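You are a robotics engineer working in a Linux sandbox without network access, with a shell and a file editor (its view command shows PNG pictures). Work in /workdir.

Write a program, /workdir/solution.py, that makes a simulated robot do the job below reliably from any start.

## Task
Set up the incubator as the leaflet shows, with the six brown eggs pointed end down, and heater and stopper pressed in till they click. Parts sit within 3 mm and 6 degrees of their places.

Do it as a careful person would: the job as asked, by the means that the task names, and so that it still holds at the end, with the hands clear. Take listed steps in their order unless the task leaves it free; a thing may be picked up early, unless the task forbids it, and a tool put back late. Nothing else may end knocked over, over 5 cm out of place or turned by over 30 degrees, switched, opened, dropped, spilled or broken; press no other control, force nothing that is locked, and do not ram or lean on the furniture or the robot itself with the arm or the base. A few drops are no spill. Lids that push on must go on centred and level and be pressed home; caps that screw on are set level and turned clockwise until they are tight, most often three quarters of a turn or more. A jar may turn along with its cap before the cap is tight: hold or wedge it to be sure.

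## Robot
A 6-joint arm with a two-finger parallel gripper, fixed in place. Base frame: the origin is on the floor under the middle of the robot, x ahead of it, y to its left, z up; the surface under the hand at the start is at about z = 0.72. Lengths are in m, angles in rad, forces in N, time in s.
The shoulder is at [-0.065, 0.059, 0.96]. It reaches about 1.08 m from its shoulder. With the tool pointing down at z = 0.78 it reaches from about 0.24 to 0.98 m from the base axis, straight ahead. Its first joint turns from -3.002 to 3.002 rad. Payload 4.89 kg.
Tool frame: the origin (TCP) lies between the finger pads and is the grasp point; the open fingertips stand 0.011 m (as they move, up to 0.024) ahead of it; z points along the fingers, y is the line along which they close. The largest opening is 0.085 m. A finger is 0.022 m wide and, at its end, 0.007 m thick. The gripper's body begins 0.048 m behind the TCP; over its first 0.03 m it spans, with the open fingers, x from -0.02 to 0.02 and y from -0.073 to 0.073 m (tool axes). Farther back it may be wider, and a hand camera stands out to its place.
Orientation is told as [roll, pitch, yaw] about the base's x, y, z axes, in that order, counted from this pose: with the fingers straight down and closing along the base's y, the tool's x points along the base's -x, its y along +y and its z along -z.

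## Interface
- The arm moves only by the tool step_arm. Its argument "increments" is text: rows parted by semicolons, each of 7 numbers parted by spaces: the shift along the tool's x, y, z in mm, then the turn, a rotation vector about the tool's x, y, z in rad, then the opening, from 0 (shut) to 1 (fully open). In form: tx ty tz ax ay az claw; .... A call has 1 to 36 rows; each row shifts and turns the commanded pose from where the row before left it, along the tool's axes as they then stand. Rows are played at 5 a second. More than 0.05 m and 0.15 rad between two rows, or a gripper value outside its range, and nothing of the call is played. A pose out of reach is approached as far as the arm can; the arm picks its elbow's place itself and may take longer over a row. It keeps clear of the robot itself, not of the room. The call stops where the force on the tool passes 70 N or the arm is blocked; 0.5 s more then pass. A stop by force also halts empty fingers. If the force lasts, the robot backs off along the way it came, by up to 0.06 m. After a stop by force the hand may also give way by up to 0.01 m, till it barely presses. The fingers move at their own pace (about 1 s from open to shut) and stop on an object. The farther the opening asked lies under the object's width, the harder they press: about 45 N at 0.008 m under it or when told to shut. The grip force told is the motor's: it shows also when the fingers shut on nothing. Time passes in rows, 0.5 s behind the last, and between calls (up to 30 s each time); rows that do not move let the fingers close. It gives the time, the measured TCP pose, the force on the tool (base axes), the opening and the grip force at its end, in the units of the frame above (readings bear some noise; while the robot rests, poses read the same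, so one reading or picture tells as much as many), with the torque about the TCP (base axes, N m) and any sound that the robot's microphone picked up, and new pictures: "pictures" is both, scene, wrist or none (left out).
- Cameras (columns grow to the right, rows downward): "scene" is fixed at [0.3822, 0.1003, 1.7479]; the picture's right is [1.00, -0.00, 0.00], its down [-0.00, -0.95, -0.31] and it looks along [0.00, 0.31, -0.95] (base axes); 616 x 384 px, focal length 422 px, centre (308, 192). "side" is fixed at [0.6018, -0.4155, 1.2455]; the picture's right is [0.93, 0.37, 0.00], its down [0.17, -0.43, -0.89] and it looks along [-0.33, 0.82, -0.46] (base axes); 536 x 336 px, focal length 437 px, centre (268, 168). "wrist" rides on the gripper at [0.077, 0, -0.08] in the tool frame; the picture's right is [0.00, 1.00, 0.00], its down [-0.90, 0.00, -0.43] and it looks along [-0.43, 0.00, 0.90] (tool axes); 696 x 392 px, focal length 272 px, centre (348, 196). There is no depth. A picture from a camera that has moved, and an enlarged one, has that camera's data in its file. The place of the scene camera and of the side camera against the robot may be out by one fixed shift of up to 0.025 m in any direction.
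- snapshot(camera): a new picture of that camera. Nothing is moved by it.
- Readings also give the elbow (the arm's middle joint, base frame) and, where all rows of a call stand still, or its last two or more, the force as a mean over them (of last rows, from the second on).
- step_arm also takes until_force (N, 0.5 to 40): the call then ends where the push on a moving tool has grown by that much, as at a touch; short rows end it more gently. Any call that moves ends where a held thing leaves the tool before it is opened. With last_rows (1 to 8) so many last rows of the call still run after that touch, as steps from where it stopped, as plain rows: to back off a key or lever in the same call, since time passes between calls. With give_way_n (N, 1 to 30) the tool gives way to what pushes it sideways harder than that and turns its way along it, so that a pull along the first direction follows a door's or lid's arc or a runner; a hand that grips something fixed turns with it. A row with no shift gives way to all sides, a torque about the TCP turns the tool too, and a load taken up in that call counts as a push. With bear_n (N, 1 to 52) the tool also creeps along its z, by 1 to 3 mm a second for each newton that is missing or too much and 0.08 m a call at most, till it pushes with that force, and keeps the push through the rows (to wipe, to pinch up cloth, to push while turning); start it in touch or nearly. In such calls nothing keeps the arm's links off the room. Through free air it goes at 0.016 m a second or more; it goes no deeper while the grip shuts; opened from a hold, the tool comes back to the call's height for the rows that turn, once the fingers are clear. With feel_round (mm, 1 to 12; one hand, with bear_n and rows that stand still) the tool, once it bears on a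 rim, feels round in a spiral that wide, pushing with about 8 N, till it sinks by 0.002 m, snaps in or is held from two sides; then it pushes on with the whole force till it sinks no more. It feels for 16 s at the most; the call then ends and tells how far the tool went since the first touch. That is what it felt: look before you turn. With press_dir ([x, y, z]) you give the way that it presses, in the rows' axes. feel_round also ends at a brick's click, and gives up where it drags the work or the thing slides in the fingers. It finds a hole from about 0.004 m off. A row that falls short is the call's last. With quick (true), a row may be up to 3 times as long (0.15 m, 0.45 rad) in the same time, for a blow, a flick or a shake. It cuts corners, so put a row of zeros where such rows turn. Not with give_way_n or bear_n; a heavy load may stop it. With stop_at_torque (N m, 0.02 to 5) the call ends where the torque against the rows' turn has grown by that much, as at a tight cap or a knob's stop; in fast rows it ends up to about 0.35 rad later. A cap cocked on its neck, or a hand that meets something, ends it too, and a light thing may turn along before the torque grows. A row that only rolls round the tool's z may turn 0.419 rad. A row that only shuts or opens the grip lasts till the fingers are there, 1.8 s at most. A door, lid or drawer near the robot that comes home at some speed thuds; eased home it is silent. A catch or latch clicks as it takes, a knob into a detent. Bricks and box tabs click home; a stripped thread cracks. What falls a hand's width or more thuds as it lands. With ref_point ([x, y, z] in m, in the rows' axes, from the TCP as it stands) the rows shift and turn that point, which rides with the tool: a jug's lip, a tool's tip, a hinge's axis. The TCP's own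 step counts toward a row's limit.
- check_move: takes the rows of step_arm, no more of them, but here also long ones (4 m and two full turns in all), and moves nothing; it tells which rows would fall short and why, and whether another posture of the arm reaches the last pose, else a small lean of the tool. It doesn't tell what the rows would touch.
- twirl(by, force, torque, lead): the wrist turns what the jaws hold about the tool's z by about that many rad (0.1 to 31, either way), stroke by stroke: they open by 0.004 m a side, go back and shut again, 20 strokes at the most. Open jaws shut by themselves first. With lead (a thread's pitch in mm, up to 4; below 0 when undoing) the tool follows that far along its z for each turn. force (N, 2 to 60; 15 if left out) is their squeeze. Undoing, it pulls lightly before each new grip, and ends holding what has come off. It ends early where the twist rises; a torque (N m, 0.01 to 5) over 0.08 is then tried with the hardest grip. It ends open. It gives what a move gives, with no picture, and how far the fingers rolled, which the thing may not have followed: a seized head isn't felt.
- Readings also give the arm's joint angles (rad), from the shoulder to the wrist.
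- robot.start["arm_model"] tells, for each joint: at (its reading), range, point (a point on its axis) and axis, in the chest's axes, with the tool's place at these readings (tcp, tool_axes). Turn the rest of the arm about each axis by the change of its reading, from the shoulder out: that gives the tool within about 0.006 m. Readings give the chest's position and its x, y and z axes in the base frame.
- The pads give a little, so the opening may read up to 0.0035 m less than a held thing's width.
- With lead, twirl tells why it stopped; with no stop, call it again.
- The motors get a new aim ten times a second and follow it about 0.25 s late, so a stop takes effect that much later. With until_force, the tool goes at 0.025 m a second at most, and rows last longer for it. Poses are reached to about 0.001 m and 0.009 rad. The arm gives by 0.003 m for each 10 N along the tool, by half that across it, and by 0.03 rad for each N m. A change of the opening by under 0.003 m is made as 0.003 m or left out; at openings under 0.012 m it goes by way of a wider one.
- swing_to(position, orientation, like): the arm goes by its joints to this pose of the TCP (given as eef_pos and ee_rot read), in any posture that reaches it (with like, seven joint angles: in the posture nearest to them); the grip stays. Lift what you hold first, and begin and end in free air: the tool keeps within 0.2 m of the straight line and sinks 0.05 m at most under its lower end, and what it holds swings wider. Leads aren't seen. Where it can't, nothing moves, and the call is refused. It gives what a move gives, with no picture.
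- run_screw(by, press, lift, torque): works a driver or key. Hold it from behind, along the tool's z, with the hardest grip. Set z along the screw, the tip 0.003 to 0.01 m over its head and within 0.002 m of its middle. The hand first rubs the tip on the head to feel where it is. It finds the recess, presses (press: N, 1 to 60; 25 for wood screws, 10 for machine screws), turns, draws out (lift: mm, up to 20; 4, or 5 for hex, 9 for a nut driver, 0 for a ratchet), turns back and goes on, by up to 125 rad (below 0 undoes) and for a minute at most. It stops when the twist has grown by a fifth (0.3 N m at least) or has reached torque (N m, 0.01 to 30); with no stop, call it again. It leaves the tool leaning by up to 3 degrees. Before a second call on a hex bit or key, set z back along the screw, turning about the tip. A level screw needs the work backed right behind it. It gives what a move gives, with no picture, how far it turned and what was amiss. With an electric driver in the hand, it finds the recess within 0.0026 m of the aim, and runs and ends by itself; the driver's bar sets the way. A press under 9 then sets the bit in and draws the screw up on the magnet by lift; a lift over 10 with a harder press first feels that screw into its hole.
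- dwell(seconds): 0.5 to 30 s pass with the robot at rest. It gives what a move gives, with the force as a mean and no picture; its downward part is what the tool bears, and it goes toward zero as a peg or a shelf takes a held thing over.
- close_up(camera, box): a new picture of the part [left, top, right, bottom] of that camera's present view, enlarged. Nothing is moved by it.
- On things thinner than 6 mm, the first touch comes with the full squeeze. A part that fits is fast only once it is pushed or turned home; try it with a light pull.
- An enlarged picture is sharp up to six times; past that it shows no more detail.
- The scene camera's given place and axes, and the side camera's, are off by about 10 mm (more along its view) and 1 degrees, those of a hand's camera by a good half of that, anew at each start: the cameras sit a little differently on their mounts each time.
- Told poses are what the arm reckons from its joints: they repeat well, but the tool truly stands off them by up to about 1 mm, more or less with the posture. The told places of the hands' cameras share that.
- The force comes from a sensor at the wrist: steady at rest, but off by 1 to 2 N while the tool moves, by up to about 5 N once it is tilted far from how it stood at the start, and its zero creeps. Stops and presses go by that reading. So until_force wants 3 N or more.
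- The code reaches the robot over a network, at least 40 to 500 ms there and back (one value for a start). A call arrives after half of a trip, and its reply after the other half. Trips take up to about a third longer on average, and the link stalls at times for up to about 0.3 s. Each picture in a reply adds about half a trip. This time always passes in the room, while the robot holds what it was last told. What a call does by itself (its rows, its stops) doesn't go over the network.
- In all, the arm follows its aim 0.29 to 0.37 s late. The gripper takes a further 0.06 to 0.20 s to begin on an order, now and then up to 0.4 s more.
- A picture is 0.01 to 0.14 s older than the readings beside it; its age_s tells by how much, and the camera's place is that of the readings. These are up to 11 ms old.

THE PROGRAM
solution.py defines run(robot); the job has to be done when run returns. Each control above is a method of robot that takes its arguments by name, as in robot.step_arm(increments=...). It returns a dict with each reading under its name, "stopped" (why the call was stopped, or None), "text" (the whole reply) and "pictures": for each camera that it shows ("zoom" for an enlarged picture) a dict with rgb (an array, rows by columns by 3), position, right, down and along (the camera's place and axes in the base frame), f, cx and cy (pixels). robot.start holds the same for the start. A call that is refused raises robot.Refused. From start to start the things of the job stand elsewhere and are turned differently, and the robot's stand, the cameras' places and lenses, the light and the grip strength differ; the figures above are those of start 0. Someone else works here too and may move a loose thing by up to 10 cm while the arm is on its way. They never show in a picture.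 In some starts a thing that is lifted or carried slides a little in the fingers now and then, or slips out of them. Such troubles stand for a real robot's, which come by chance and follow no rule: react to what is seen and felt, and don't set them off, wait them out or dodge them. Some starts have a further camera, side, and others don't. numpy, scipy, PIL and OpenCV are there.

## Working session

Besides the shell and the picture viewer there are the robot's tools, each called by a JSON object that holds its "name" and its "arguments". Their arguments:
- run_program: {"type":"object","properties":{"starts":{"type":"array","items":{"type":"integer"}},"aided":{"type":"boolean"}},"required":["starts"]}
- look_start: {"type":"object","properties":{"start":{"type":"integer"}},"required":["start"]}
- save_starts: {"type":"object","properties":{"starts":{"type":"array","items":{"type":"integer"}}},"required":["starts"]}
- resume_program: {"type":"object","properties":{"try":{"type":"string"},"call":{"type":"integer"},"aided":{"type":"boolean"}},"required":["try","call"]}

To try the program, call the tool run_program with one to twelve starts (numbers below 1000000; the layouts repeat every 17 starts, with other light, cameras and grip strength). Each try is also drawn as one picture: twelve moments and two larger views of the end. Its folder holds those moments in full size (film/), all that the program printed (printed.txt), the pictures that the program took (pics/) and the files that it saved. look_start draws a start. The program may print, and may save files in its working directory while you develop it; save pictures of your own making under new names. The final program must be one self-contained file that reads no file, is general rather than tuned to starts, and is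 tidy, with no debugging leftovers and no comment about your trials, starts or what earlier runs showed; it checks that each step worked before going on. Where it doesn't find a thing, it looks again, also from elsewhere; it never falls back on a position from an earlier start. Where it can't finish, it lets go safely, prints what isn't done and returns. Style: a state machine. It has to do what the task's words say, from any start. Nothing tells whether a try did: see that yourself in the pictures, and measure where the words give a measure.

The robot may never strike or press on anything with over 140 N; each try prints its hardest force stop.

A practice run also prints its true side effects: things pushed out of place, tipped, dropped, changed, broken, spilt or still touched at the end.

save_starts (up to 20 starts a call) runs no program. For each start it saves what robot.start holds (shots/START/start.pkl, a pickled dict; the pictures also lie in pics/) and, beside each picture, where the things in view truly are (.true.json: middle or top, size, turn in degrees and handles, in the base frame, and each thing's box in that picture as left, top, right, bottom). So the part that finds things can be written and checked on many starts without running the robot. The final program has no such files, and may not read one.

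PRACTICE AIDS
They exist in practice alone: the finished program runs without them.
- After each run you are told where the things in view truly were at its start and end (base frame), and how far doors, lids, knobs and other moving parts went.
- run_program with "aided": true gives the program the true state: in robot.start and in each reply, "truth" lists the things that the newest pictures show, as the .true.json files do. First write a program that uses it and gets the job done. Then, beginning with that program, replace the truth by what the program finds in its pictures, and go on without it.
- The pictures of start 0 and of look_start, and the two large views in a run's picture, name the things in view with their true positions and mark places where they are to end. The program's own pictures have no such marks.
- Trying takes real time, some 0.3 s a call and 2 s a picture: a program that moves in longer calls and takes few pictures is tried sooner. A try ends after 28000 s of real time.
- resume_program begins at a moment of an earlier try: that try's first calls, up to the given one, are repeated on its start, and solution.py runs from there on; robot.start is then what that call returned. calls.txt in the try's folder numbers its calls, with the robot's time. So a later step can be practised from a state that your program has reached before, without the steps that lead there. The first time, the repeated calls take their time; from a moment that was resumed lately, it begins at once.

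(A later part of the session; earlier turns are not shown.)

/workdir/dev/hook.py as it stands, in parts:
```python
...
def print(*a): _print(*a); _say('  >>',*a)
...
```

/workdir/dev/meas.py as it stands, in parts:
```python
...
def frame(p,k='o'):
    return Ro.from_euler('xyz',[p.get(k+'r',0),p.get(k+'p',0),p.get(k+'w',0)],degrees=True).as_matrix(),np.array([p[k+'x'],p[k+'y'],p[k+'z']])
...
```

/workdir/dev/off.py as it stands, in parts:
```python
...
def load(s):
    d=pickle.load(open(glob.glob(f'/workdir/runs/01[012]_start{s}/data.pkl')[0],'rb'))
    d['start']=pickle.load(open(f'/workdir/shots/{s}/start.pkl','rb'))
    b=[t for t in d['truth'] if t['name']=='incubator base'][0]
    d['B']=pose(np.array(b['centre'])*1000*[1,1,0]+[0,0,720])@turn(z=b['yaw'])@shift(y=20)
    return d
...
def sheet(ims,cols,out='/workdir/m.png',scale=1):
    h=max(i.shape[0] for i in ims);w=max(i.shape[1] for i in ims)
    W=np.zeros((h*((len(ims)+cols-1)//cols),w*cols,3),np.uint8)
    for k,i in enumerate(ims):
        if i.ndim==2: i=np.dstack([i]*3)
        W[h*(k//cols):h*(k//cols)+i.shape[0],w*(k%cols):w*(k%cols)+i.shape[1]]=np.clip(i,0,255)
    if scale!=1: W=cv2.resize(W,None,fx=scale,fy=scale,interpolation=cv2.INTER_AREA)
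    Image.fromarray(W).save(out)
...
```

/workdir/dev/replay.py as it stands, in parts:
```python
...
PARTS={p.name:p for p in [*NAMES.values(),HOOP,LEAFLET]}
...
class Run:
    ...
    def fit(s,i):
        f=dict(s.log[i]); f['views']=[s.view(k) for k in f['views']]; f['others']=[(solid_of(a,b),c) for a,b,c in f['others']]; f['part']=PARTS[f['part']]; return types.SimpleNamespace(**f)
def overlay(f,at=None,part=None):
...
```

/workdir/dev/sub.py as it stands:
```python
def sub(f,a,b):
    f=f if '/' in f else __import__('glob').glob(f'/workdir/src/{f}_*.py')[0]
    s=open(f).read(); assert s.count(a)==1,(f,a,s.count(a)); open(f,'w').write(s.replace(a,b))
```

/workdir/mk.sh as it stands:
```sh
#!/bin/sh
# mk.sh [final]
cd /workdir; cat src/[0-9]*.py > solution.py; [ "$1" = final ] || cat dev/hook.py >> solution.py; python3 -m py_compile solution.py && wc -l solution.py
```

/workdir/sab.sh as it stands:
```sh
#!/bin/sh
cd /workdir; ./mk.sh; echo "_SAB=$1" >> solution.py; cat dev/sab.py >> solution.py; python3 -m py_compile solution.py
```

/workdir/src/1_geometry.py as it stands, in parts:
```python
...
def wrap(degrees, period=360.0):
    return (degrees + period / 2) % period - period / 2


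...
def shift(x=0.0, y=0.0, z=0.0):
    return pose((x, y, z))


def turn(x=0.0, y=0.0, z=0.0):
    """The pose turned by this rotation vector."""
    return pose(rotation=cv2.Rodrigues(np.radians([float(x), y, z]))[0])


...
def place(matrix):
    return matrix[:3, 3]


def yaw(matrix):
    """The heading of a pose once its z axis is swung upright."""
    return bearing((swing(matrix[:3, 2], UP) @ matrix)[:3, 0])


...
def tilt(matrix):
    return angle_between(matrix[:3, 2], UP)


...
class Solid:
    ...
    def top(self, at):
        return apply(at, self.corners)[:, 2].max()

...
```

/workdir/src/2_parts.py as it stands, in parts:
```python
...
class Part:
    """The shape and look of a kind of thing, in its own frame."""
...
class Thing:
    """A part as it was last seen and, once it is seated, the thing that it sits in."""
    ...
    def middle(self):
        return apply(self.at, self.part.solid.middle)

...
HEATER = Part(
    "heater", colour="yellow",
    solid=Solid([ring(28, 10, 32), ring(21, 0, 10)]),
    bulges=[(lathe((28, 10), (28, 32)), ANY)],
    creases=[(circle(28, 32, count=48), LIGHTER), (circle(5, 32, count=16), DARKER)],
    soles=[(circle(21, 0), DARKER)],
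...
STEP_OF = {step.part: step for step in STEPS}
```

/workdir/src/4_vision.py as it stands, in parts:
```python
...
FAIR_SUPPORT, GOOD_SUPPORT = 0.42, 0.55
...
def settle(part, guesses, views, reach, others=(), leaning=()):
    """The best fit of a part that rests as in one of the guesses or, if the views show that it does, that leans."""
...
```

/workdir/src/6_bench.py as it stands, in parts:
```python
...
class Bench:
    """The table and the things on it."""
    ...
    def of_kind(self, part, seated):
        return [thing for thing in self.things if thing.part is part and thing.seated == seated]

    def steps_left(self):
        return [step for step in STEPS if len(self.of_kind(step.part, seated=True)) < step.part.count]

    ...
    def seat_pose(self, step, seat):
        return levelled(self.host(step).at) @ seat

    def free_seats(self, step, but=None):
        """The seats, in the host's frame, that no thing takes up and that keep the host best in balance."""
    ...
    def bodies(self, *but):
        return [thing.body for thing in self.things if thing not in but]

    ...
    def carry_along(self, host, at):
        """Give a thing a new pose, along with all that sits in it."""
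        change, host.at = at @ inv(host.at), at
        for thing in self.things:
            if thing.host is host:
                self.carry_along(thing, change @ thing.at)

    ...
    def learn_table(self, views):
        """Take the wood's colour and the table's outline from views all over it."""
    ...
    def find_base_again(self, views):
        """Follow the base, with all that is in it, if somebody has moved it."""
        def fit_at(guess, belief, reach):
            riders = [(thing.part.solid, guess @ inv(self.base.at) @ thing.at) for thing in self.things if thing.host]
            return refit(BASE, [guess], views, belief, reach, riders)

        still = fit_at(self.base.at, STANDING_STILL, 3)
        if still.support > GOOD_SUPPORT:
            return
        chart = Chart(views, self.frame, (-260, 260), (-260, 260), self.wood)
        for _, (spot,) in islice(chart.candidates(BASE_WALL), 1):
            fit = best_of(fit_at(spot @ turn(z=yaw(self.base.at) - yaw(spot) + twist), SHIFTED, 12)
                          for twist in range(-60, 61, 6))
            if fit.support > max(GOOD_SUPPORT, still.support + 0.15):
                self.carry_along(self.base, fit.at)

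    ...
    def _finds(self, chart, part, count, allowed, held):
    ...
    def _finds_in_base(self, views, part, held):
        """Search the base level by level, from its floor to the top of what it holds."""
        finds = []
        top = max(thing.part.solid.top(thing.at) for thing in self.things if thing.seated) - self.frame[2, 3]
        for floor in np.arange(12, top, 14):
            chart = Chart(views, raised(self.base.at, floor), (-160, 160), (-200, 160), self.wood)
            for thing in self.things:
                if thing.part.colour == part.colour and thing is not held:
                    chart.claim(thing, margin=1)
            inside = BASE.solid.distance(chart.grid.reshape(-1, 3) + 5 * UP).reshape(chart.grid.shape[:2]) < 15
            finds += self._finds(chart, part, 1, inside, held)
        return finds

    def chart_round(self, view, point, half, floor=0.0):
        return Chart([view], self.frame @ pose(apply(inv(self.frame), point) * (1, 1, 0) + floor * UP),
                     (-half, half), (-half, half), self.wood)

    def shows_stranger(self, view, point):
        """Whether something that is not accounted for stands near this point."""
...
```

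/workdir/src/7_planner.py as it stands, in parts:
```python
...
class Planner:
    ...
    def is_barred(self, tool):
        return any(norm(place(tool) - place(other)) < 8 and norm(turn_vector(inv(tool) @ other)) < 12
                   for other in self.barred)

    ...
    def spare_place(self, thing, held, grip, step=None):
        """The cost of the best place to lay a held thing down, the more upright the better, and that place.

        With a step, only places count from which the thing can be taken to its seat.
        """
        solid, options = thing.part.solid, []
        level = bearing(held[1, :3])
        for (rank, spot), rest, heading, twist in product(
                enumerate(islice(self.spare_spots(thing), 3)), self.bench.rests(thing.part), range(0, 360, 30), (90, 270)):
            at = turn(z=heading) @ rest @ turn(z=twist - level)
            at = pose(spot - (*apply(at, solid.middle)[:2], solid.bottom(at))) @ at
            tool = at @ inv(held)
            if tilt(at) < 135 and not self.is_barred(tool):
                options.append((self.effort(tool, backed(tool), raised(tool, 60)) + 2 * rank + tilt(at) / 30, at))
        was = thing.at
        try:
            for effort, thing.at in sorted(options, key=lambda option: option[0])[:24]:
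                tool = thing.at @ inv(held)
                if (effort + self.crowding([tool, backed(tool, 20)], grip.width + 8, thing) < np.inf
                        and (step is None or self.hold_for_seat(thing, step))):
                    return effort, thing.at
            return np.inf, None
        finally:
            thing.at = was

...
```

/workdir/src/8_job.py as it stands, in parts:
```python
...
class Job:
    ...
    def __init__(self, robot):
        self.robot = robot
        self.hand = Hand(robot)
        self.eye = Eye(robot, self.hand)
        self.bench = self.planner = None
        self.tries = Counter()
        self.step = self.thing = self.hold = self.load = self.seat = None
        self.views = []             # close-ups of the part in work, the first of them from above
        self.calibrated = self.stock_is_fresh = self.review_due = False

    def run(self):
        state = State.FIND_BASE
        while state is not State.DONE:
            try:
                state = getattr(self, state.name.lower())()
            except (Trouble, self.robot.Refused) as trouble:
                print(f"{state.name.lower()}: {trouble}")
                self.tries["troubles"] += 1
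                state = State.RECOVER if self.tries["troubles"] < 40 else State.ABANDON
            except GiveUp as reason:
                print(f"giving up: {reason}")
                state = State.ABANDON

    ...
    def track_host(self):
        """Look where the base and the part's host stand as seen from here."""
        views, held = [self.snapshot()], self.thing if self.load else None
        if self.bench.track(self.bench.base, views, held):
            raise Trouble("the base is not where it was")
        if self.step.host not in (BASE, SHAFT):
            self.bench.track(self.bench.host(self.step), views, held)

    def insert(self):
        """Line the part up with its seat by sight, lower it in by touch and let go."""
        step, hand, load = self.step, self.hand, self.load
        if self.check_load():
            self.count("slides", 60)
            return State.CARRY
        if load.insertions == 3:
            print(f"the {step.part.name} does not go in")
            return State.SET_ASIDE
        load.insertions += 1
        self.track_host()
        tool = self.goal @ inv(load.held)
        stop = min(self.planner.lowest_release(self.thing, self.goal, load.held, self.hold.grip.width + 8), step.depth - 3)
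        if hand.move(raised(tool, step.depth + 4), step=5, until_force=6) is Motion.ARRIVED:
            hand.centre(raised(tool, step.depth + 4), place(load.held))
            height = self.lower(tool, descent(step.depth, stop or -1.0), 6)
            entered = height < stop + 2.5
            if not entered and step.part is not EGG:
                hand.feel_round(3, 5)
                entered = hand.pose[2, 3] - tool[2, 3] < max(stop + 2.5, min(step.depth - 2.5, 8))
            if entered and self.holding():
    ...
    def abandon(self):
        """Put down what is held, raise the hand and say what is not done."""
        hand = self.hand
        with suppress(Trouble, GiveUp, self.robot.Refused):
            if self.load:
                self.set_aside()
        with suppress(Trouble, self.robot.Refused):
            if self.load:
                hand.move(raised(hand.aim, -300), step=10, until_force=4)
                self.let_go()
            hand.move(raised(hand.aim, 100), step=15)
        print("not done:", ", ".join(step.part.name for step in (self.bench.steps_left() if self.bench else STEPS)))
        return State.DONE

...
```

```bash
cd /workdir && python3 - <<'E'
exec(open('dev/sub.py').read())
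sub('6','if fit.support > max(GOOD_SUPPORT, still.support + 0.15):','if fit.support > max(FAIR_SUPPORT, still.support + 0.15):')
E
cat > t.py <<'E'
exec(open('dev/replay.py').read().split("if __name__")[0])
import time,os
from multiprocessing import Pool
cases=[('031_start102',320),('031_start105',347),('031_start105',432),('031_start113',367),('031_start113',756),('034_start109',361),('034_start109',665),('034_start116',359),('034_start116',470),('034_start115',187)]
def one(c):
    d,i=c; r=Run(d)
    first=[i for i,f in enumerate(r.log) if f['state']=='survey'][0]
    f=r.fit(i); true=f.at
    b=Bench(true); b.learn_table(r.fit(first).views)
    for s,a in f.others: b.things.append(Thing(Part('x',s,'grey',[]),a,True,b.base))
    out=[]
    for mv in ((0,0,0),(-20,25,-8),(60,-50,20),(6,4,3)):
        b.carry_along(b.base,shift(*mv[:2])@true@turn(z=mv[2]))
        t=time.time(); b.find_base_again(f.views)
        out.append(f'{(place(b.base.at)-place(true))[:2].round(1)} {wrap(yaw(b.base.at)-yaw(true)):.1f} ({time.time()-t:.0f}s)')
    return d,i,out
with Pool(2) as p:
    for x in p.imap(one,cases): print(*x)
E
python3 t.py
```

```text
031_start102 320 ['[0. 0.] 0.0 (0s)', '[-0.  0.] 0.0 (3s)', '[-0.  0.] 0.1 (3s)', '[6. 4.] 3.0 (0s)']
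031_start105 347 ['[0. 0.] 0.0 (0s)', '[-0.1  0.1] 0.1 (3s)', '[-0.1  0.1] 0.1 (3s)', '[-0.1  0.1] 0.1 (3s)']
031_start105 432 ['[0. 0.] 0.0 (0s)', '[-0.4  0.2] 0.3 (3s)', '[-0.4  0.2] 0.3 (3s)', '[-0.4  0.2] 0.2 (3s)']
031_start113 367 ['[0. 0.] 0.0 (3s)', '[0.  0.5] 1.5 (3s)', '[-0.6  0.2] 1.8 (3s)', '[6. 4.] 3.0 (3s)']
031_start113 756 ['[0. 0.] 0.0 (0s)', '[-0.3  0.3] 0.3 (3s)', '[-0.4  0.3] 0.3 (3s)', '[-0.3  0.3] 0.3 (3s)']
034_start109 361 ['[0. 0.] 0.0 (3s)', '[-0.3  0.6] 1.4 (3s)', '[-0.4  0.6] 1.5 (3s)', '[6. 4.] 3.0 (3s)']
034_start109 665 ['[0. 0.] 0.0 (0s)', '[-0.8  0.7] 0.6 (3s)', '[-0.7  0.7] 0.5 (3s)', '[-0.8  0.7] 0.6 (3s)']
034_start116 359 ['[0. 0.] 0.0 (0s)', '[-1.6  0.7] 0.8 (3s)', '[-1.5  0.6] 0.8 (3s)', '[-1.6  0.7] 0.8 (3s)']
034_start116 470 ['[-0.4  0.1] 49.0 (3s)', '[-0.8 -0. ] -66.8 (3s)', '[-0.3  0.2] 41.8 (3s)', '[-0.3  0.3] 42.2 (3s)']
034_start115 187 ['[0. 0.] 0.0 (0s)', '[ 0. -0.] -0.0 (3s)', '[-0.  0.] -0.3 (3s)', '[6. 4.] 3.0 (0s)']
```

```bash
cd /workdir && python3 - <<'E'
exec(open('dev/sub.py').read())
sub('6','''            if fit.support > max(FAIR_SUPPORT, still.support + 0.15):
''','''            if fit.support > max(FAIR_SUPPORT, still.support + 0.15) and norm(place(fit.at) - place(self.base.at)) > 4:
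''')
sub('8','''        load.insertions += 1
        self.track_host()
''','''        self.track_host()
        load.insertions += 1
''')
E
cat > t2.py <<'E'
exec(open('dev/replay.py').read().split("if __name__")[0])
r=Run('034_start116'); f=r.fit(470)
sheet(overlay(f),2)
E
python3 t2.py
```

```text
(no output)
```

View /workdir/m.png

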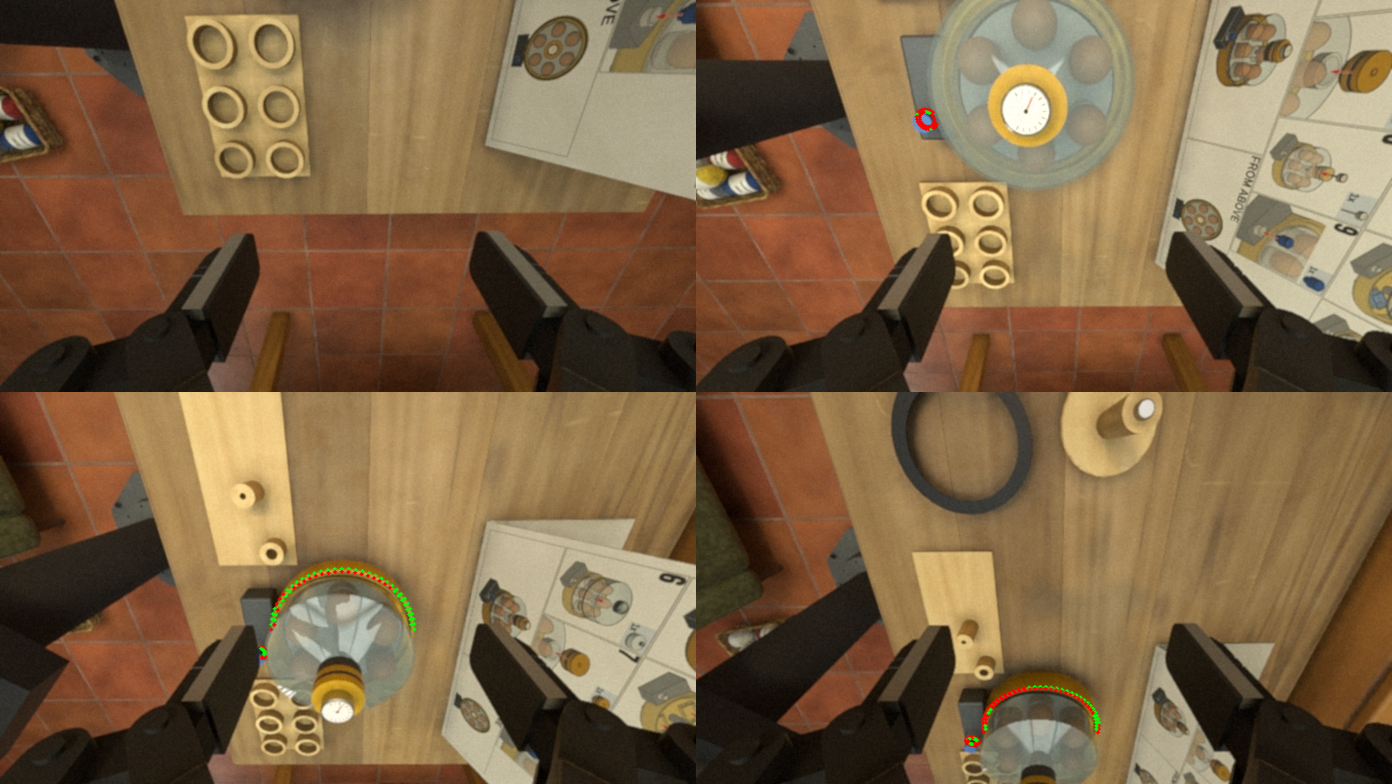

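```bash
cd /workdir && python3 - <<'E'
exec(open('dev/sub.py').read())
sub('8','''        self.tries = Counter()
''','''        self.setbacks = (Trouble, robot.Refused, ValueError)    # the last comes of views that allow no fit
        self.tries = Counter()
''')
sub('8','except (Trouble, self.robot.Refused) as trouble:','except self.setbacks as trouble:')
sub('8','with suppress(Trouble, GiveUp, self.robot.Refused):','with suppress(GiveUp, *self.setbacks):')
sub('8','with suppress(Trouble, self.robot.Refused):','with suppress(*self.setbacks):')
E
cp -r src old/src_036; ./sab.sh "{'egg':('base',4,(-20,25,-8)),'dome':('mid',1),'heater':('hover',1),'stopper':('base',1,(30,-20,6))}"
```

```text
2110 solution.py
```

{"name": "run_program", "arguments": {"starts": [111,117], "aided": true}}

```text
start 111: the program ran to its end; ended at 1520 s after 826 calls; force stops 0; side effects: none; picture: runs/036_start111/film.png
truly, at the start (base frame, m): incubator base middle [0.592, 0.448, 0.744], turned -45.0 degrees; blue water pot middle [0.431, 0.353, 0.73], turned 46.0 degrees; blue water pot middle [0.5, 0.31, 0.73], turned 34.0 degrees; stem thermometer middle [0.421, 0.462, 0.743], turned 37.0 degrees; brown egg middle [0.539, 0.226, 0.747], turned -166.0 degrees; brown egg middle [0.661, 0.302, 0.755], turned -45.0 degrees; clear dome middle [0.497, 0.655, 0.77], turned -46.0 degrees; brown egg middle [0.708, 0.255, 0.755], turned -45.0 degrees; brown egg middle [0.684, 0.087, 0.747], turned -54.0 degrees; white egg carrier middle [0.815, 0.358, 0.74], turned -45.0 degrees; brown egg middle [0.831, 0.189, 0.747], turned -127.0 degrees; black drive shaft middle [0.462, 0.48, 0.761], turned -45.0 degrees; brown egg middle [0.617, 0.151, 0.747],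 turned -88.0 degrees; yellow heater middle [0.264, 0.504, 0.736], turned -44.0 degrees; blue filler stopper middle [0.352, 0.453, 0.731], turned 132.0 degrees; incubator parts board middle [0.382, 0.521, 0.743], turned -45.0 degrees
truly, at the end (base frame, m): incubator base middle [0.592, 0.448, 0.744], turned -45.0 degrees; blue water pot middle [0.64, 0.427, 0.742], turned -45.0 degrees; blue water pot middle [0.572, 0.495, 0.742], turned -45.0 degrees; stem thermometer middle [0.606, 0.463, 0.857], turned -45.0 degrees; brown egg middle [0.59, 0.405, 0.788], turned -154.0 degrees; brown egg middle [0.548, 0.447, 0.788], turned 41.0 degrees; clear dome middle [0.606, 0.462, 0.807], turned -69.0 degrees; brown egg middle [0.664, 0.478, 0.788], turned 70.0 degrees; brown egg middle [0.563, 0.505, 0.788], turned -33.0 degrees; white egg carrier middle [0.606, 0.463, 0.776], turned -45.0 degrees; brown egg middle [0.622, 0.52, 0.788], turned -98.0 degrees; black drive shaft middle [0.606, 0.462, 0.771], turned -45.0 degrees; brown egg middle [0.648, 0.42, 0.788], turned -83.0 degrees; yellow heater middle [0.606, 0.462, 0.863], turned -76.0 degrees; blue filler stopper middle [0.572, 0.332, 0.731], turned 111.0 degrees; iron hoop middle [0.239, 0.716, 0.73], turned -45.0 degrees
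!! fake base move egg
insert: the base is not where it was
!! drop mid dome
carry: the part has slipped out of the fingers
!! drop hover heater
carry: the part has slipped out of the fingers
!! fake base move stopper
the stopper does not seem to sit well
the stopper is not where it was
the stopper is not where it was
found no way to take the stopper
found no way to take the stopper
the stopper is not where it was
the stopper is not where it was
found no way to take the stopper
no stopper is to be seen
found no way to take the stopper
found no way to take the stopper
the stopper is not where it was
giving up: too many tries at stopper 1
not done: stopper
TRUTH [('base', 0), ('pot', 0), ('pot', 0), ('thermometer', 0), ('egg', 0), ('egg', 0), ('dome', 0), ('egg', 0), ('egg', 1), ('carrier', 0), ('egg', 0), ('shaft', 0), ('egg', 0), ('heater', 0), ('stopper', 180), ('hoop', 0)]

start 117: the program ran to its end; ended at 1055 s after 721 calls; force stops 0; side effects: none; picture: runs/036_start117/film.png
truly, at the start (base frame, m): incubator base middle [0.415, 0.554, 0.744], turned -45.0 degrees; blue water pot middle [0.217, 0.47, 0.73], turned -122.0 degrees; blue water pot middle [0.308, 0.434, 0.73], turned 37.0 degrees; stem thermometer middle [0.562, 0.649, 0.737], turned 48.0 degrees; brown egg middle [0.368, 0.337, 0.747], turned -22.0 degrees; brown egg middle [0.484, 0.408, 0.755], turned -45.0 degrees; clear dome middle [0.326, 0.783, 0.77], turned -45.0 degrees; brown egg middle [0.531, 0.361, 0.755], turned -45.0 degrees; brown egg middle [0.499, 0.2, 0.747], turned 166.0 degrees; white egg carrier middle [0.648, 0.45, 0.74], turned -40.0 degrees; brown egg middle [0.628, 0.266, 0.747], turned 6.0 degrees; black drive shaft middle [0.285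, 0.586, 0.761], turned -45.0 degrees; brown egg middle [0.424, 0.281, 0.747], turned -84.0 degrees; yellow heater middle [0.185, 0.605, 0.742], turned -121.0 degrees; blue filler stopper middle [0.227, 0.653, 0.736], turned 20.0 degrees; wooden egg stand middle [0.508, 0.338, 0.732], turned -45.0 degrees
truly, at the end (base frame, m): incubator base middle [0.415, 0.554, 0.744], turned -45.0 degrees; blue water pot middle [0.395, 0.601, 0.742], turned -45.0 degrees; blue water pot middle [0.463, 0.534, 0.742], turned -45.0 degrees; stem thermometer middle [0.428, 0.569, 0.857], turned -45.0 degrees; brown egg middle [0.472, 0.525, 0.788], turned -7.0 degrees; brown egg middle [0.414, 0.51, 0.788], turned -85.0 degrees; clear dome middle [0.428, 0.569, 0.807], turned -70.0 degrees; brown egg middle [0.446, 0.626, 0.788], turned -66.0 degrees; brown egg middle [0.372, 0.553, 0.788], turned -161.0 degrees; white egg carrier middle [0.43, 0.568, 0.776], turned 14.0 degrees; brown egg middle [0.488, 0.583, 0.788], turned 45.0 degrees; black drive shaft middle [0.43, 0.568, 0.771], turned -45.0 degrees; brown egg middle [0.388, 0.611, 0.788], turned -28.0 degrees; yellow heater middle [0.428, 0.569, 0.863], turned -139.0 degrees; blue filler stopper middle [0.364, 0.46, 0.771], turned 16.0 degrees; incubator parts board middle [0.205, 0.627, 0.743], turned -45.0 degrees
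!! fake base move egg
insert: the base is not where it was
!! drop mid dome
carry: the part has slipped out of the fingers
!! drop hover heater
carry: the part has slipped out of the fingers
no heater is to be seen
no heater is to be seen
no heater is to be seen
no heater is to be seen
no heater is to be seen
no heater is to be seen
no heater is to be seen
!! fake base move stopper
the stopper does not seem to sit well
the stopper is not where it was
the incubator is set up
TRUTH [('base', 0), ('pot', 0), ('pot', 0), ('thermometer', 0), ('egg', 0), ('egg', 0), ('dome', 0), ('egg', 0), ('egg', 0), ('carrier', 0), ('egg', 0), ('shaft', 0), ('egg', 0), ('heater', 0), ('stopper', 0), ('board', 0)]
```

```bash
cd /workdir && grep -n -A40 "SABOTAGE hover heater" runs/036_start117/log.txt | cut -c1-180 | head -60; grep -n -A70 "FAKE BASE" runs/036_start111/log.txt | tail -72 | cut -c1-180
```

```text
277:  !! SABOTAGE hover heater [429.6 568.4 922.5]
278-  >> carry: the part has slipped out of the fingers
279-RECOVER call431 t575 heater w48.1/0 
280-SURVEY call433 t579 heater w69.9/0 
281-CHOOSE call445 t591 heater w85.3/0 
282-  >> no heater is to be seen
283-SURVEY call445 t591 heater w85.3/0 
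284-CHOOSE call457 t614 heater w85.3/0 
285-  >> no heater is to be seen
286-SURVEY call457 t614 heater w85.3/0 
287-CHOOSE call469 t637 heater w85.3/0 
288-  >> no heater is to be seen
289-SURVEY call469 t637 heater w85.3/0 
290-CHOOSE call481 t661 heater w85.3/0 
291-  >> no heater is to be seen
292-SURVEY call481 t661 heater w85.3/0 
293-CHOOSE call493 t684 heater w85.3/0 
294-  >> no heater is to be seen
295-SURVEY call493 t684 heater w85.3/0 
296-CHOOSE call505 t708 heater w85.3/0 
297-  >> no heater is to be seen
298-SURVEY call505 t708 heater w85.3/0 
299-CHOOSE call517 t731 heater w85.3/0 
300-  >> no heater is to be seen
301-SURVEY call517 t731 heater w85.3/0 
302-CHOOSE call529 t753 heater w85.3/0 
303-INSPECT call529 t753 heater w85.3/0 
304-   fit#588 heater sup 1.00 seen 1.00 at [428.99 568.38 864.04] moved [ 0.09 -1.63 -0.98] tilt 0.0 turned [-0.    0.   -0.14]
305-   fit#589 heater sup 0.26 seen 0.78 at [430.21 572.89 877.01] moved [-8.21 15.63 -1.33] tilt 90.0 turned [ -1.53  -0.39 123.16]
306-   fit#590 heater sup 0.67 seen 1.00 at [428.98 568.38 874.09] moved [ 0.08 -1.63  9.06] tilt 179.6 turned [ 0.28  0.27 -0.52]
307-   fit#591 heater sup 0.99 seen 1.00 at [429.06 568.07 863.81] moved [ 0.07 -0.31 -0.23] tilt 0.0 turned [0.   0.   1.37]
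308-   fit#592 heater sup 0.99 seen 1.00 at [429.05 568.09 863.77] moved [ -9.37  10.83 -14.57] tilt 0.1 turned [  87.6   -90.01 -125.66]
309-   fit#593 heater sup 0.99 seen 1.00 at [429.05 568.09 863.77] moved [ 0.15 -1.92 -1.25] tilt 0.1 turned [ 142.63 -109.8    -0.08]
310-   sits heater True [0.22 0.07 1.76] tilt 0.0 twist 0.0
311-PRESS call539 t778 heater w85.3/0 
312-   call543 t788 {'until_force': 10} pos [428.9 568.1 914.9] F [-0.2, -0.2, 1.2] w0.0/27 
313-   call545 t791 {'until_force': 4} pos [429.9 568.  903. ] F [-0.2, -0.4, 1.3] w0.0/26 stopped in row 8: F
314-   call546 t794 {'bear_n': 12} pos [430.1 568.4 902.8] F [-2.2, -2.5, 13.7] w0.0/28 
315-   call547 t796 {'bear_n': 20} pos [430.  568.5 902.7] F [-3.1, -3.5, 19.6] w0.0/28 
316-   call548 t799 {'bear_n': 28} pos [430.1 568.3 902.7] F [-4.2, -2.6, 27.7] w0.0/28 
317-   call549 t801 {'bear_n': 36} pos [429.5 568.3 901.7] F [-5.9, -6.4, 36.5] w0.0/28 heard: snap
--
356:  !! FAKE BASE
357-CARRY call557 t849 stopper w21.6/43 
358-   call560 t856 {'until_force': 10} pos [586.7 319.5 833.9] F [0.0, -0.3, -0.9] w21.6/43 
359-INSERT call560 t856 stopper w21.6/43 
360-   load#318 [0.99 [-0.45  0.42  0.77] 0.0] [1.00 [-0.12  0.43  0.13] -1.8] slide 1.0
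361-   fit#319 base sup 0.15 seen 0.12 at [620.71 427.46 743.37] moved [-2.12  0.92  0.  ] tilt 0.0 turned [-0.   -0.   -0.18]
362-   call563 t859 {'until_force': 6} pos [585.9 319.3 803.7] F [-0.3, -0.4, -1.5] w21.6/43 
363-   call566 t865 {'until_force': 6} pos [585.6 318.2 790. ] F [0.4, -0.7, -1.7] w21.6/43 
364-VERIFY call568 t868 stopper w30.5/0 
365-   fit#320 base sup 0.20 seen 0.11 at [622.97 426.22 743.37] moved [ 0.14 -0.32 -0.  ] tilt 0.0 turned [ 0.   -0.   -0.01]
366-   fit#321 stopper sup 0.38 seen 0.91 at [575.17 323.28 761.63] moved [-7.03 -5.01 -8.24] tilt 30.3 turned [-24.71  17.55   3.03]
367-  >> the stopper does not seem to sit well
368-CHOOSE call573 t873 stopper w85.2/0 
369-INSPECT call573 t873 stopper w85.2/0 
370-   fit#322 stopper sup 0.43 seen 0.95 at [573.77 332.3  767.01] moved [-7.99  4.42 -0.81] tilt 0.0 turned [  -0.     -0.   -156.57]
371-   fit#323 stopper sup 0.36 seen 1.00 at [570.69 337.27 767.64] moved [-4.41  3.03 -0.41] tilt 60.0 turned [ 0.   -0.    4.38]
372-   call580 t882 {'until_force': 10} pos [530.8 355.3 859.2] F [0.2, 0.8, 0.5] w85.2/0 
373-   fit#324 stopper sup 0.25 seen 0.98 at [573.04 336.81 769.95] moved [-0.73  4.5   2.94] tilt 26.3 turned [23.66 11.6  -0.01]
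374-   fit#325 stopper sup 0.25 seen 0.98 at [573.04 336.81 769.95] moved [-2.06  2.57  1.89] tilt 26.3 turned [-38.29  -8.04  82.39]
375-  >> the stopper is not where it was
376-SURVEY call584 t887 stopper w85.2/0 
377-CHOOSE call596 t900 stopper w85.2/0 
378-INSPECT call596 t900 stopper w85.2/0 
379-   fit#371 stopper sup 0.57 seen 0.34 at [542.77 356.38 769.9 ] moved [1.52 2.17 0.08] tilt 0.0 turned [-0.    0.    0.11]
380-   fit#372 stopper sup 1.00 seen 0.28 at [578.96 384.33 814.55] moved [ 2.2   7.14 -2.4 ] tilt 92.9 turned [ 27.85 -18.03  25.58]
381-   call603 t926 {'until_force': 10} pos [535.6 404.1 917.1] F [0.4, 0.9, 1.4] w85.2/0 
382-   fit#373 stopper sup 0.51 seen 0.21 at [543.83 356.77 776.72] moved [2.57 2.56 6.91] tilt 0.0 turned [-0.    0.    0.12]
383-   fit#374 stopper sup 0.38 seen 0.46 at [581.32 378.05 805.37] moved [ 2.36 -6.28 -9.18] tilt 67.7 turned [-17.3   14.73 -38.15]
384-  >> the stopper is not where it was
385-SURVEY call607 t931 stopper w85.2/0 
386-CHOOSE call619 t947 stopper w85.2/0 
387-INSPECT call619 t947 stopper w85.2/0 
388-   call622 t969 {'until_force': 10} pos [656.8 366.8 877.6] F [0.7, 0.7, 1.3] w85.2/0 
389-   fit#419 stopper sup 0.75 seen 1.00 at [571.49 331.85 726.81] moved [-0.42  0.14 -2.91] tilt 0.0 turned [ 0.   -0.   -0.14]
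390-   fit#420 stopper sup 0.59 seen 0.92 at [568.24 331.82 726.92] moved [-3.96 -4.14 -4.48] tilt 60.0 turned [  0.     0.   128.94]
391-   fit#421 stopper sup 0.73 seen 1.00 at [571.41 331.78 731.54] moved [-0.5   0.07  1.82] tilt 180.0 turned [-0.   -0.    1.91]
392-   call627 t977 {'until_force': 10} pos [529.4 354.3 868.1] F [0.3, 0.8, 0.9] w85.2/0 
393-   call631 t984 {'until_force': 10} pos [556.7 285.3 798.4] F [0.1, 0.0, 0.2] w85.2/0 
394-   fit#422 stopper sup 0.70 seen 0.75 at [571.42 331.67 723.4 ] moved [-0.08 -0.18 -3.41] tilt 0.0 turned [  0.     0.   -24.89]
395-   fit#423 stopper sup 0.71 seen 0.75 at [571.39 331.76 723.51] moved [-0.82 -4.19 -7.88] tilt 1.8 turned [-65.11  -5.86  85.21]
396-   fit#424 stopper sup 0.76 seen 0.67 at [571.19 331.76 729.67] moved [-0.72  0.05 -0.04] tilt 173.4 turned [-6.12  2.55  3.83]
397-  >> found no way to take the stopper
398-SURVEY call632 t984 stopper w85.2/0 
399-CHOOSE call644 t1026 stopper w85.2/0 
400-INSPECT call644 t1026 stopper w85.2/0 
401-   call647 t1048 {'until_force': 10} pos [657.5 367.4 878.3] F [0.5, 0.3, 0.7] w85.2/0 
402-   fit#472 stopper sup 0.77 seen 1.00 at [571.62 332.22 727.83] moved [-0.53 -0.06 -2.66] tilt 0.0 turned [ 0.  -0.   8.7]
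403-   fit#473 stopper sup 0.62 seen 0.92 at [568.42 331.76 728.41] moved [-4.02 -4.75 -3.76] tilt 60.0 turned [  0.     0.   139.67]
404-   fit#474 stopper sup 0.73 seen 1.00 at [571.52 332.13 732.13] moved [-0.62 -0.14  1.64] tilt 180.0 turned [-0.   -0.    0.43]
405-   call652 t1055 {'until_force': 10} pos [530.1 355.  868.9] F [0.3, 0.9, 1.7] w85.2/0 
406-   call656 t1062 {'until_force': 10} pos [556.6 286.7 799.4] F [0.2, -0.1, -0.5] w85.2/0 
407-   fit#475 stopper sup 0.51 seen 0.73 at [571.66 333.45 731.2 ] moved [0.04 1.24 3.37] tilt 0.0 turned [ 0.    0.   -7.95]
408-   fit#476 stopper sup 0.49 seen 0.70 at [571.65 333.94 725.33] moved [-0.79 -2.57 -6.84] tilt 60.0 turned [ 0.   -0.   30.94]
409-   fit#477 stopper sup 0.76 seen 0.67 at [571.18 331.98 729.5 ] moved [-0.96 -0.29 -0.99] tilt 174.9 turned [-4.89  1.61 -2.06]
410-  >> found no way to take the stopper
411-SURVEY call657 t1062 stopper w85.2/0 
412-CHOOSE call669 t1104 stopper w85.2/0 
413-INSPECT call669 t1104 stopper w85.2/0 
414-   fit#523 stopper sup 0.22 seen 0.52 at [578.83 383.78 815.84] moved [37.57 29.56 46.03] tilt 55.1 turned [ 25.66 -48.8    1.2 ]
415-   fit#524 stopper sup 0.95 seen 0.31 at [573.9  378.58 813.91] moved [-3.96  2.06 -1.63] tilt 86.7 turned [ -23.95  -25.01 -137.29]
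416-   call676 t1129 {'until_force': 10} pos [530.  398.7 905. ] F [0.9, 1.0, 0.9] w85.2/0 
417-   fit#525 stopper sup 0.25 seen 0.57 at [566.22 382.58 817.04] moved [24.96 28.37 47.22] tilt 86.4 turned [ -79.15  -74.93 -111.03]
418-   fit#526 stopper sup 0.37 seen 0.38 at [571.95 379.04 811.09] moved [-1.95  0.45 -2.82] tilt 90.0 turned [ 0.   -0.    1.83]
419-  >> the stopper is not where it was
420-SURVEY call680 t1134 stopper w85.2/0 
421-CHOOSE call692 t1150 stopper w85.2/0 
422-INSPECT call692 t1150 stopper w85.2/0 
423-   call695 t1170 {'until_force': 10} pos [649.2 372.9 905.2] F [1.0, 1.0, 0.1] w85.2/0 
424-   fit#571 stopper sup 0.50 seen 1.00 at [569.9  333.87 759.52] moved [ 4.95 -6.73  1.21] tilt 0.0 turned [ 0.   -0.    1.92]
425-   fit#572 stopper sup 0.66 seen 1.00 at [569.74 333.53 759.69] moved [-1.29 -0.71  1.13] tilt 90.0 turned [ 32.96  32.8  173.53]
426-   fit#573 stopper sup 0.47 seen 0.82 at [570.16 333.4  758.2 ] moved [-1.93  0.22 -0.11] tilt 162.6 turned [12.42 12.23  1.43]
```

```bash
cd /workdir && python3 - <<'E'
exec(open('dev/sub.py').read())
sub('6','''            finds += self._finds(chart, part, 1, inside, held)
        return finds
''','''            finds += self._finds(chart, part, 1, inside, held)
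        return finds + self._finds_in_seats(views, STEP_OF[part], held)

    def _finds_in_seats(self, views, step, held):
        seats = [self.seat_pose(step, seat) for seat in self.free_seats(step)] if self.of_kind(step.host, seated=True) else []
        fits = [settle(step.part, [at], views, 4, self.bodies(held)) for at in seats]
        return [(2 * fit.support, Thing(step.part, fit.at)) for fit in fits if fit.support > GOOD_SUPPORT and fit.seen > 0.3]
''')
sub('7','if tilt(at) < 135 and not self.is_barred(tool):','if (tilt(at) < 135 or step is None) and not self.is_barred(tool):')
E
grep -n "upset" src/*.py | cut -c1-170
```

```text
src/2_parts.py:39:    upsets: tuple = ()          # how else it may land when it falls
src/2_parts.py:125:    upsets=(lying(90, 17), lying(180, 21)),
src/2_parts.py:135:    rests=(shift(z=6),), upsets=(lying(90, 6),), level=56,
src/2_parts.py:151:    rests=(UPRIGHT, lying(81, 16)), upsets=(lying(180, 55),),
src/2_parts.py:167:    upsets=(lying(90, 28), lying(180, 32)),
src/2_parts.py:175:    rests=(lying(90, 17), lying(76, 2.2)), upsets=(lying(180, 72),),
src/2_parts.py:185:    rests=(UPRIGHT, lying(60, 5.5)), upsets=(lying(90, 11), lying(180, 21)),
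src/6_bench.py:21:        self.upset = set()          # the parts of which one has fallen or gone missing
src/6_bench.py:148:        return part.rests + part.upsets * (part in self.upset)
src/6_bench.py:164:            if part in self.upset:
src/6_bench.py:228:        if part in self.upset:      # its bulk shows best, so it may point any way from there
src/6_bench.py:243:        fits = [settle(part, group, views, 9, others, [thing.at, *group * (part in self.upset)])
src/8_job.py:215:            bench.upset.add(part)
src/8_job.py:227:            self.bench.upset.add(self.thing.part)
src/8_job.py:246:        if fit.support < 0.8 or tilt(thing.at) > 3 or part in bench.upset or bench.over_base(thing.middle):
src/8_job.py:391:            self.bench.upset.add(step.part)
src/8_job.py:501:                self.bench.upset.add(self.thing.part)
```

```bash
cd /workdir && python3 - <<'E'
exec(open('dev/sub.py').read())
sub('6','return [(2 * fit.support, Thing','return [(fit.support, Thing')
E
cat > t.py <<'E'
exec(open('dev/replay.py').read().split("if __name__")[0])
def bench_of(r,i):
    f=r.fit(i); b=Bench(f.at)
    for s,a in f.others:
        p=[p for p in PARTS.values() if p.solid.rings.shape==s.rings.shape and np.allclose(p.solid.rings,s.rings) and p.solid.blocks.shape==s.blocks.shape and np.allclose(p.solid.blocks,s.blocks)][0]
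        b.things.append(Thing(p,a,True,b.base))
    return b,f
for d in ('036_start117','036_start111','034_start116','031_start3'):
    r=Run(d)
    idx=[i for i,f in enumerate(r.log) if f['state']=='survey' and f['part']=='base' and len(f['views'])==4]
    seen=set(); idx=[i for i in idx if not (tuple(r.log[i]['views']) in seen or seen.add(tuple(r.log[i]['views'])))]
    for i in idx[:9]:
        if r.log[i]['support']<0.3: continue
        b,f=bench_of(r,i); out=[]
        for st in b.steps_left()[:2]:
            if b.of_kind(st.host,True):
                fits=[settle(st.part,[b.seat_pose(st,s)],f.views,4,b.bodies()) for s in b.free_seats(st)]
                out.append(st.part.name+' '+' '.join(f'{q.support:.2f}/{q.seen:.2f}' for q in fits))
        print(d,i,out)
E
python3 t.py
```

```text
036_start117 197 ['dome 0.22/0.48']
036_start117 234 ['heater 0.82/0.50']
036_start117 279 ['heater 0.84/0.50']
036_start117 323 ['heater 0.71/0.43']
036_start117 367 ['heater 0.81/0.50']
036_start117 412 ['heater 0.82/0.50']
036_start117 455 ['heater 0.77/0.43']
036_start117 499 ['heater 0.78/0.50']
036_start111 203 ['dome 0.20/0.43']
036_start111 239 ['heater 0.82/0.50']
036_start111 375 ['stopper 0.36/0.56']
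036_start111 425 ['stopper 0.35/0.56']
036_start111 478 ['stopper 0.27/0.31']
036_start111 527 ['stopper 0.30/0.51']
036_start111 577 ['stopper 0.31/0.39']
034_start116 62 ['water pot 0.62/0.59', 'drive shaft 0.28/0.57']
034_start116 110 ['drive shaft 0.24/0.59']
034_start116 164 ['egg carrier 0.15/0.67']
034_start116 228 ['egg 0.78/0.45 0.64/0.49 0.59/0.62 0.61/0.61', 'dome 0.24/0.54']
034_start116 359 ['heater 0.13/0.43']
034_start116 398 ['thermometer 0.30/0.21', 'stopper 0.30/0.52']
034_start116 470 ['stopper 0.80/0.41']
031_start3 55 ['water pot 0.44/0.59 0.42/0.65', 'drive shaft 0.24/0.56']
031_start3 125 ['drive shaft 0.19/0.57']
031_start3 175 ['egg carrier 0.13/0.67']
031_start3 226 ['egg 0.64/0.50 0.64/0.59 0.59/0.63 0.58/0.61 0.54/0.54 0.50/0.46', 'dome 0.20/0.54']
031_start3 327 ['egg 0.44/0.46', 'dome 0.22/0.44']
031_start3 361 ['egg 0.45/0.51', 'dome 0.25/0.52']
031_start3 393 ['egg 0.48/0.54', 'dome 0.26/0.54']
031_start3 422 ['egg 0.44/0.47', 'dome 0.21/0.44']
031_start3 456 ['egg 0.53/0.45', 'dome 0.22/0.52']
```

```bash
cd /workdir && python3 - <<'E'
exec(open('dev/sub.py').read())
sub('6','''        return finds + self._finds_in_seats(views, STEP_OF[part], held)

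    def _finds_in_seats(self, views, step, held):
        seats = [self.seat_pose(step, seat) for seat in self.free_seats(step)] if self.of_kind(step.host, seated=True) else []
        fits = [settle(step.part, [at], views, 4, self.bodies(held)) for at in seats]
        return [(fit.support, Thing(step.part, fit.at)) for fit in fits if fit.support > GOOD_SUPPORT and fit.seen > 0.3]
''','''        return finds
''')
sub('6','''                if thing.part.colour == part.colour and thing is not held:
''','''                near = thing.part.solid.top(thing.at) > chart.frame[2, 3] - 50
                if thing.part.colour == part.colour and near and thing is not held:
''')
E
cat > t2.py <<'E'
exec(open('t.py').read().split("for d in")[0])
r=Run('036_start117')
first=[i for i,f in enumerate(r.log) if f['state']=='survey'][0]
for i in (234,279,323):
    b,f=bench_of(r,i); b.learn_table(r.fit(first).views)
    print([(round(s,2),t.middle.round(0),round(tilt(t.at))) for s,t in b._finds_in_base(f.views,HEATER,None)])
E
python3 t2.py
```

```text
[(np.float64(1.27), array([429., 568., 863.]), 0), (np.float64(1.44), array([429., 568., 863.]), 0)]
[(np.float64(1.28), array([429., 568., 863.]), 0), (np.float64(1.52), array([429., 568., 864.]), 0)]
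[(np.float64(1.26), array([429., 568., 863.]), 0), (np.float64(1.33), array([429., 568., 863.]), 0)]
```

```bash
cd /workdir && ./mk.sh final && awk 'length>120{print FILENAME": "FNR": "length}' src/*.py; python3 - <<'E'
import ast,re,collections
src=open('solution.py').read(); t=ast.parse(src)
names=collections.Counter(re.findall(r'[A-Za-z_]\w*',src))
defs=set()
for n in ast.walk(t):
    if isinstance(n,(ast.FunctionDef,ast.ClassDef)): defs.add(n.name)
    elif isinstance(n,ast.Name) and isinstance(n.ctx,ast.Store): defs.add(n.id)
    elif isinstance(n,ast.Attribute) and isinstance(n.ctx,ast.Store): defs.add(n.attr)
    elif isinstance(n,ast.alias): defs.add(n.asname or n.name)
    elif isinstance(n,ast.arg): defs.add(n.arg)
print([d for d in defs if names[d]==1])
# unused locals / args
for fn in ast.walk(t):
    if isinstance(fn,ast.FunctionDef):
        st={n.id for n in ast.walk(fn) if isinstance(n,ast.Name) and isinstance(n.ctx,ast.Store)}|{a.arg for a in fn.args.args}
        ld={n.id for n in ast.walk(fn) if isinstance(n,ast.Name) and isinstance(n.ctx,ast.Load)}
        u=st-ld-{'_','self'}
        if u: print(fn.name,u)
at_st={n.attr for n in ast.walk(t) if isinstance(n,ast.Attribute) and isinstance(n.ctx,ast.Store)}
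at_ld={n.attr for n in ast.walk(t) if isinstance(n,ast.Attribute) and isinstance(n.ctx,ast.Load)}
print(at_st-at_ld)
E
```

```text
2028 solution.py
src/2_parts.py: 136: 123
src/2_parts.py: 158: 128
src/4_vision.py: 129: 123
src/6_bench.py: 40: 126
src/6_bench.py: 49: 121
src/6_bench.py: 227: 124
src/6_bench.py: 238: 126
src/7_planner.py: 134: 129
src/7_planner.py: 148: 123
src/8_job.py: 126: 121
src/8_job.py: 379: 123
src/8_job.py: 395: 121
['recover', 'finish', 'carry', 'insert', '_inner', 'calibrate', 'verify', 'grasp', 'inspect', 'review', 'find_base', 'turn_dial', 'survey', 'abandon']
_ring_hull {'_inner'}
claim {'free'}
set()
```

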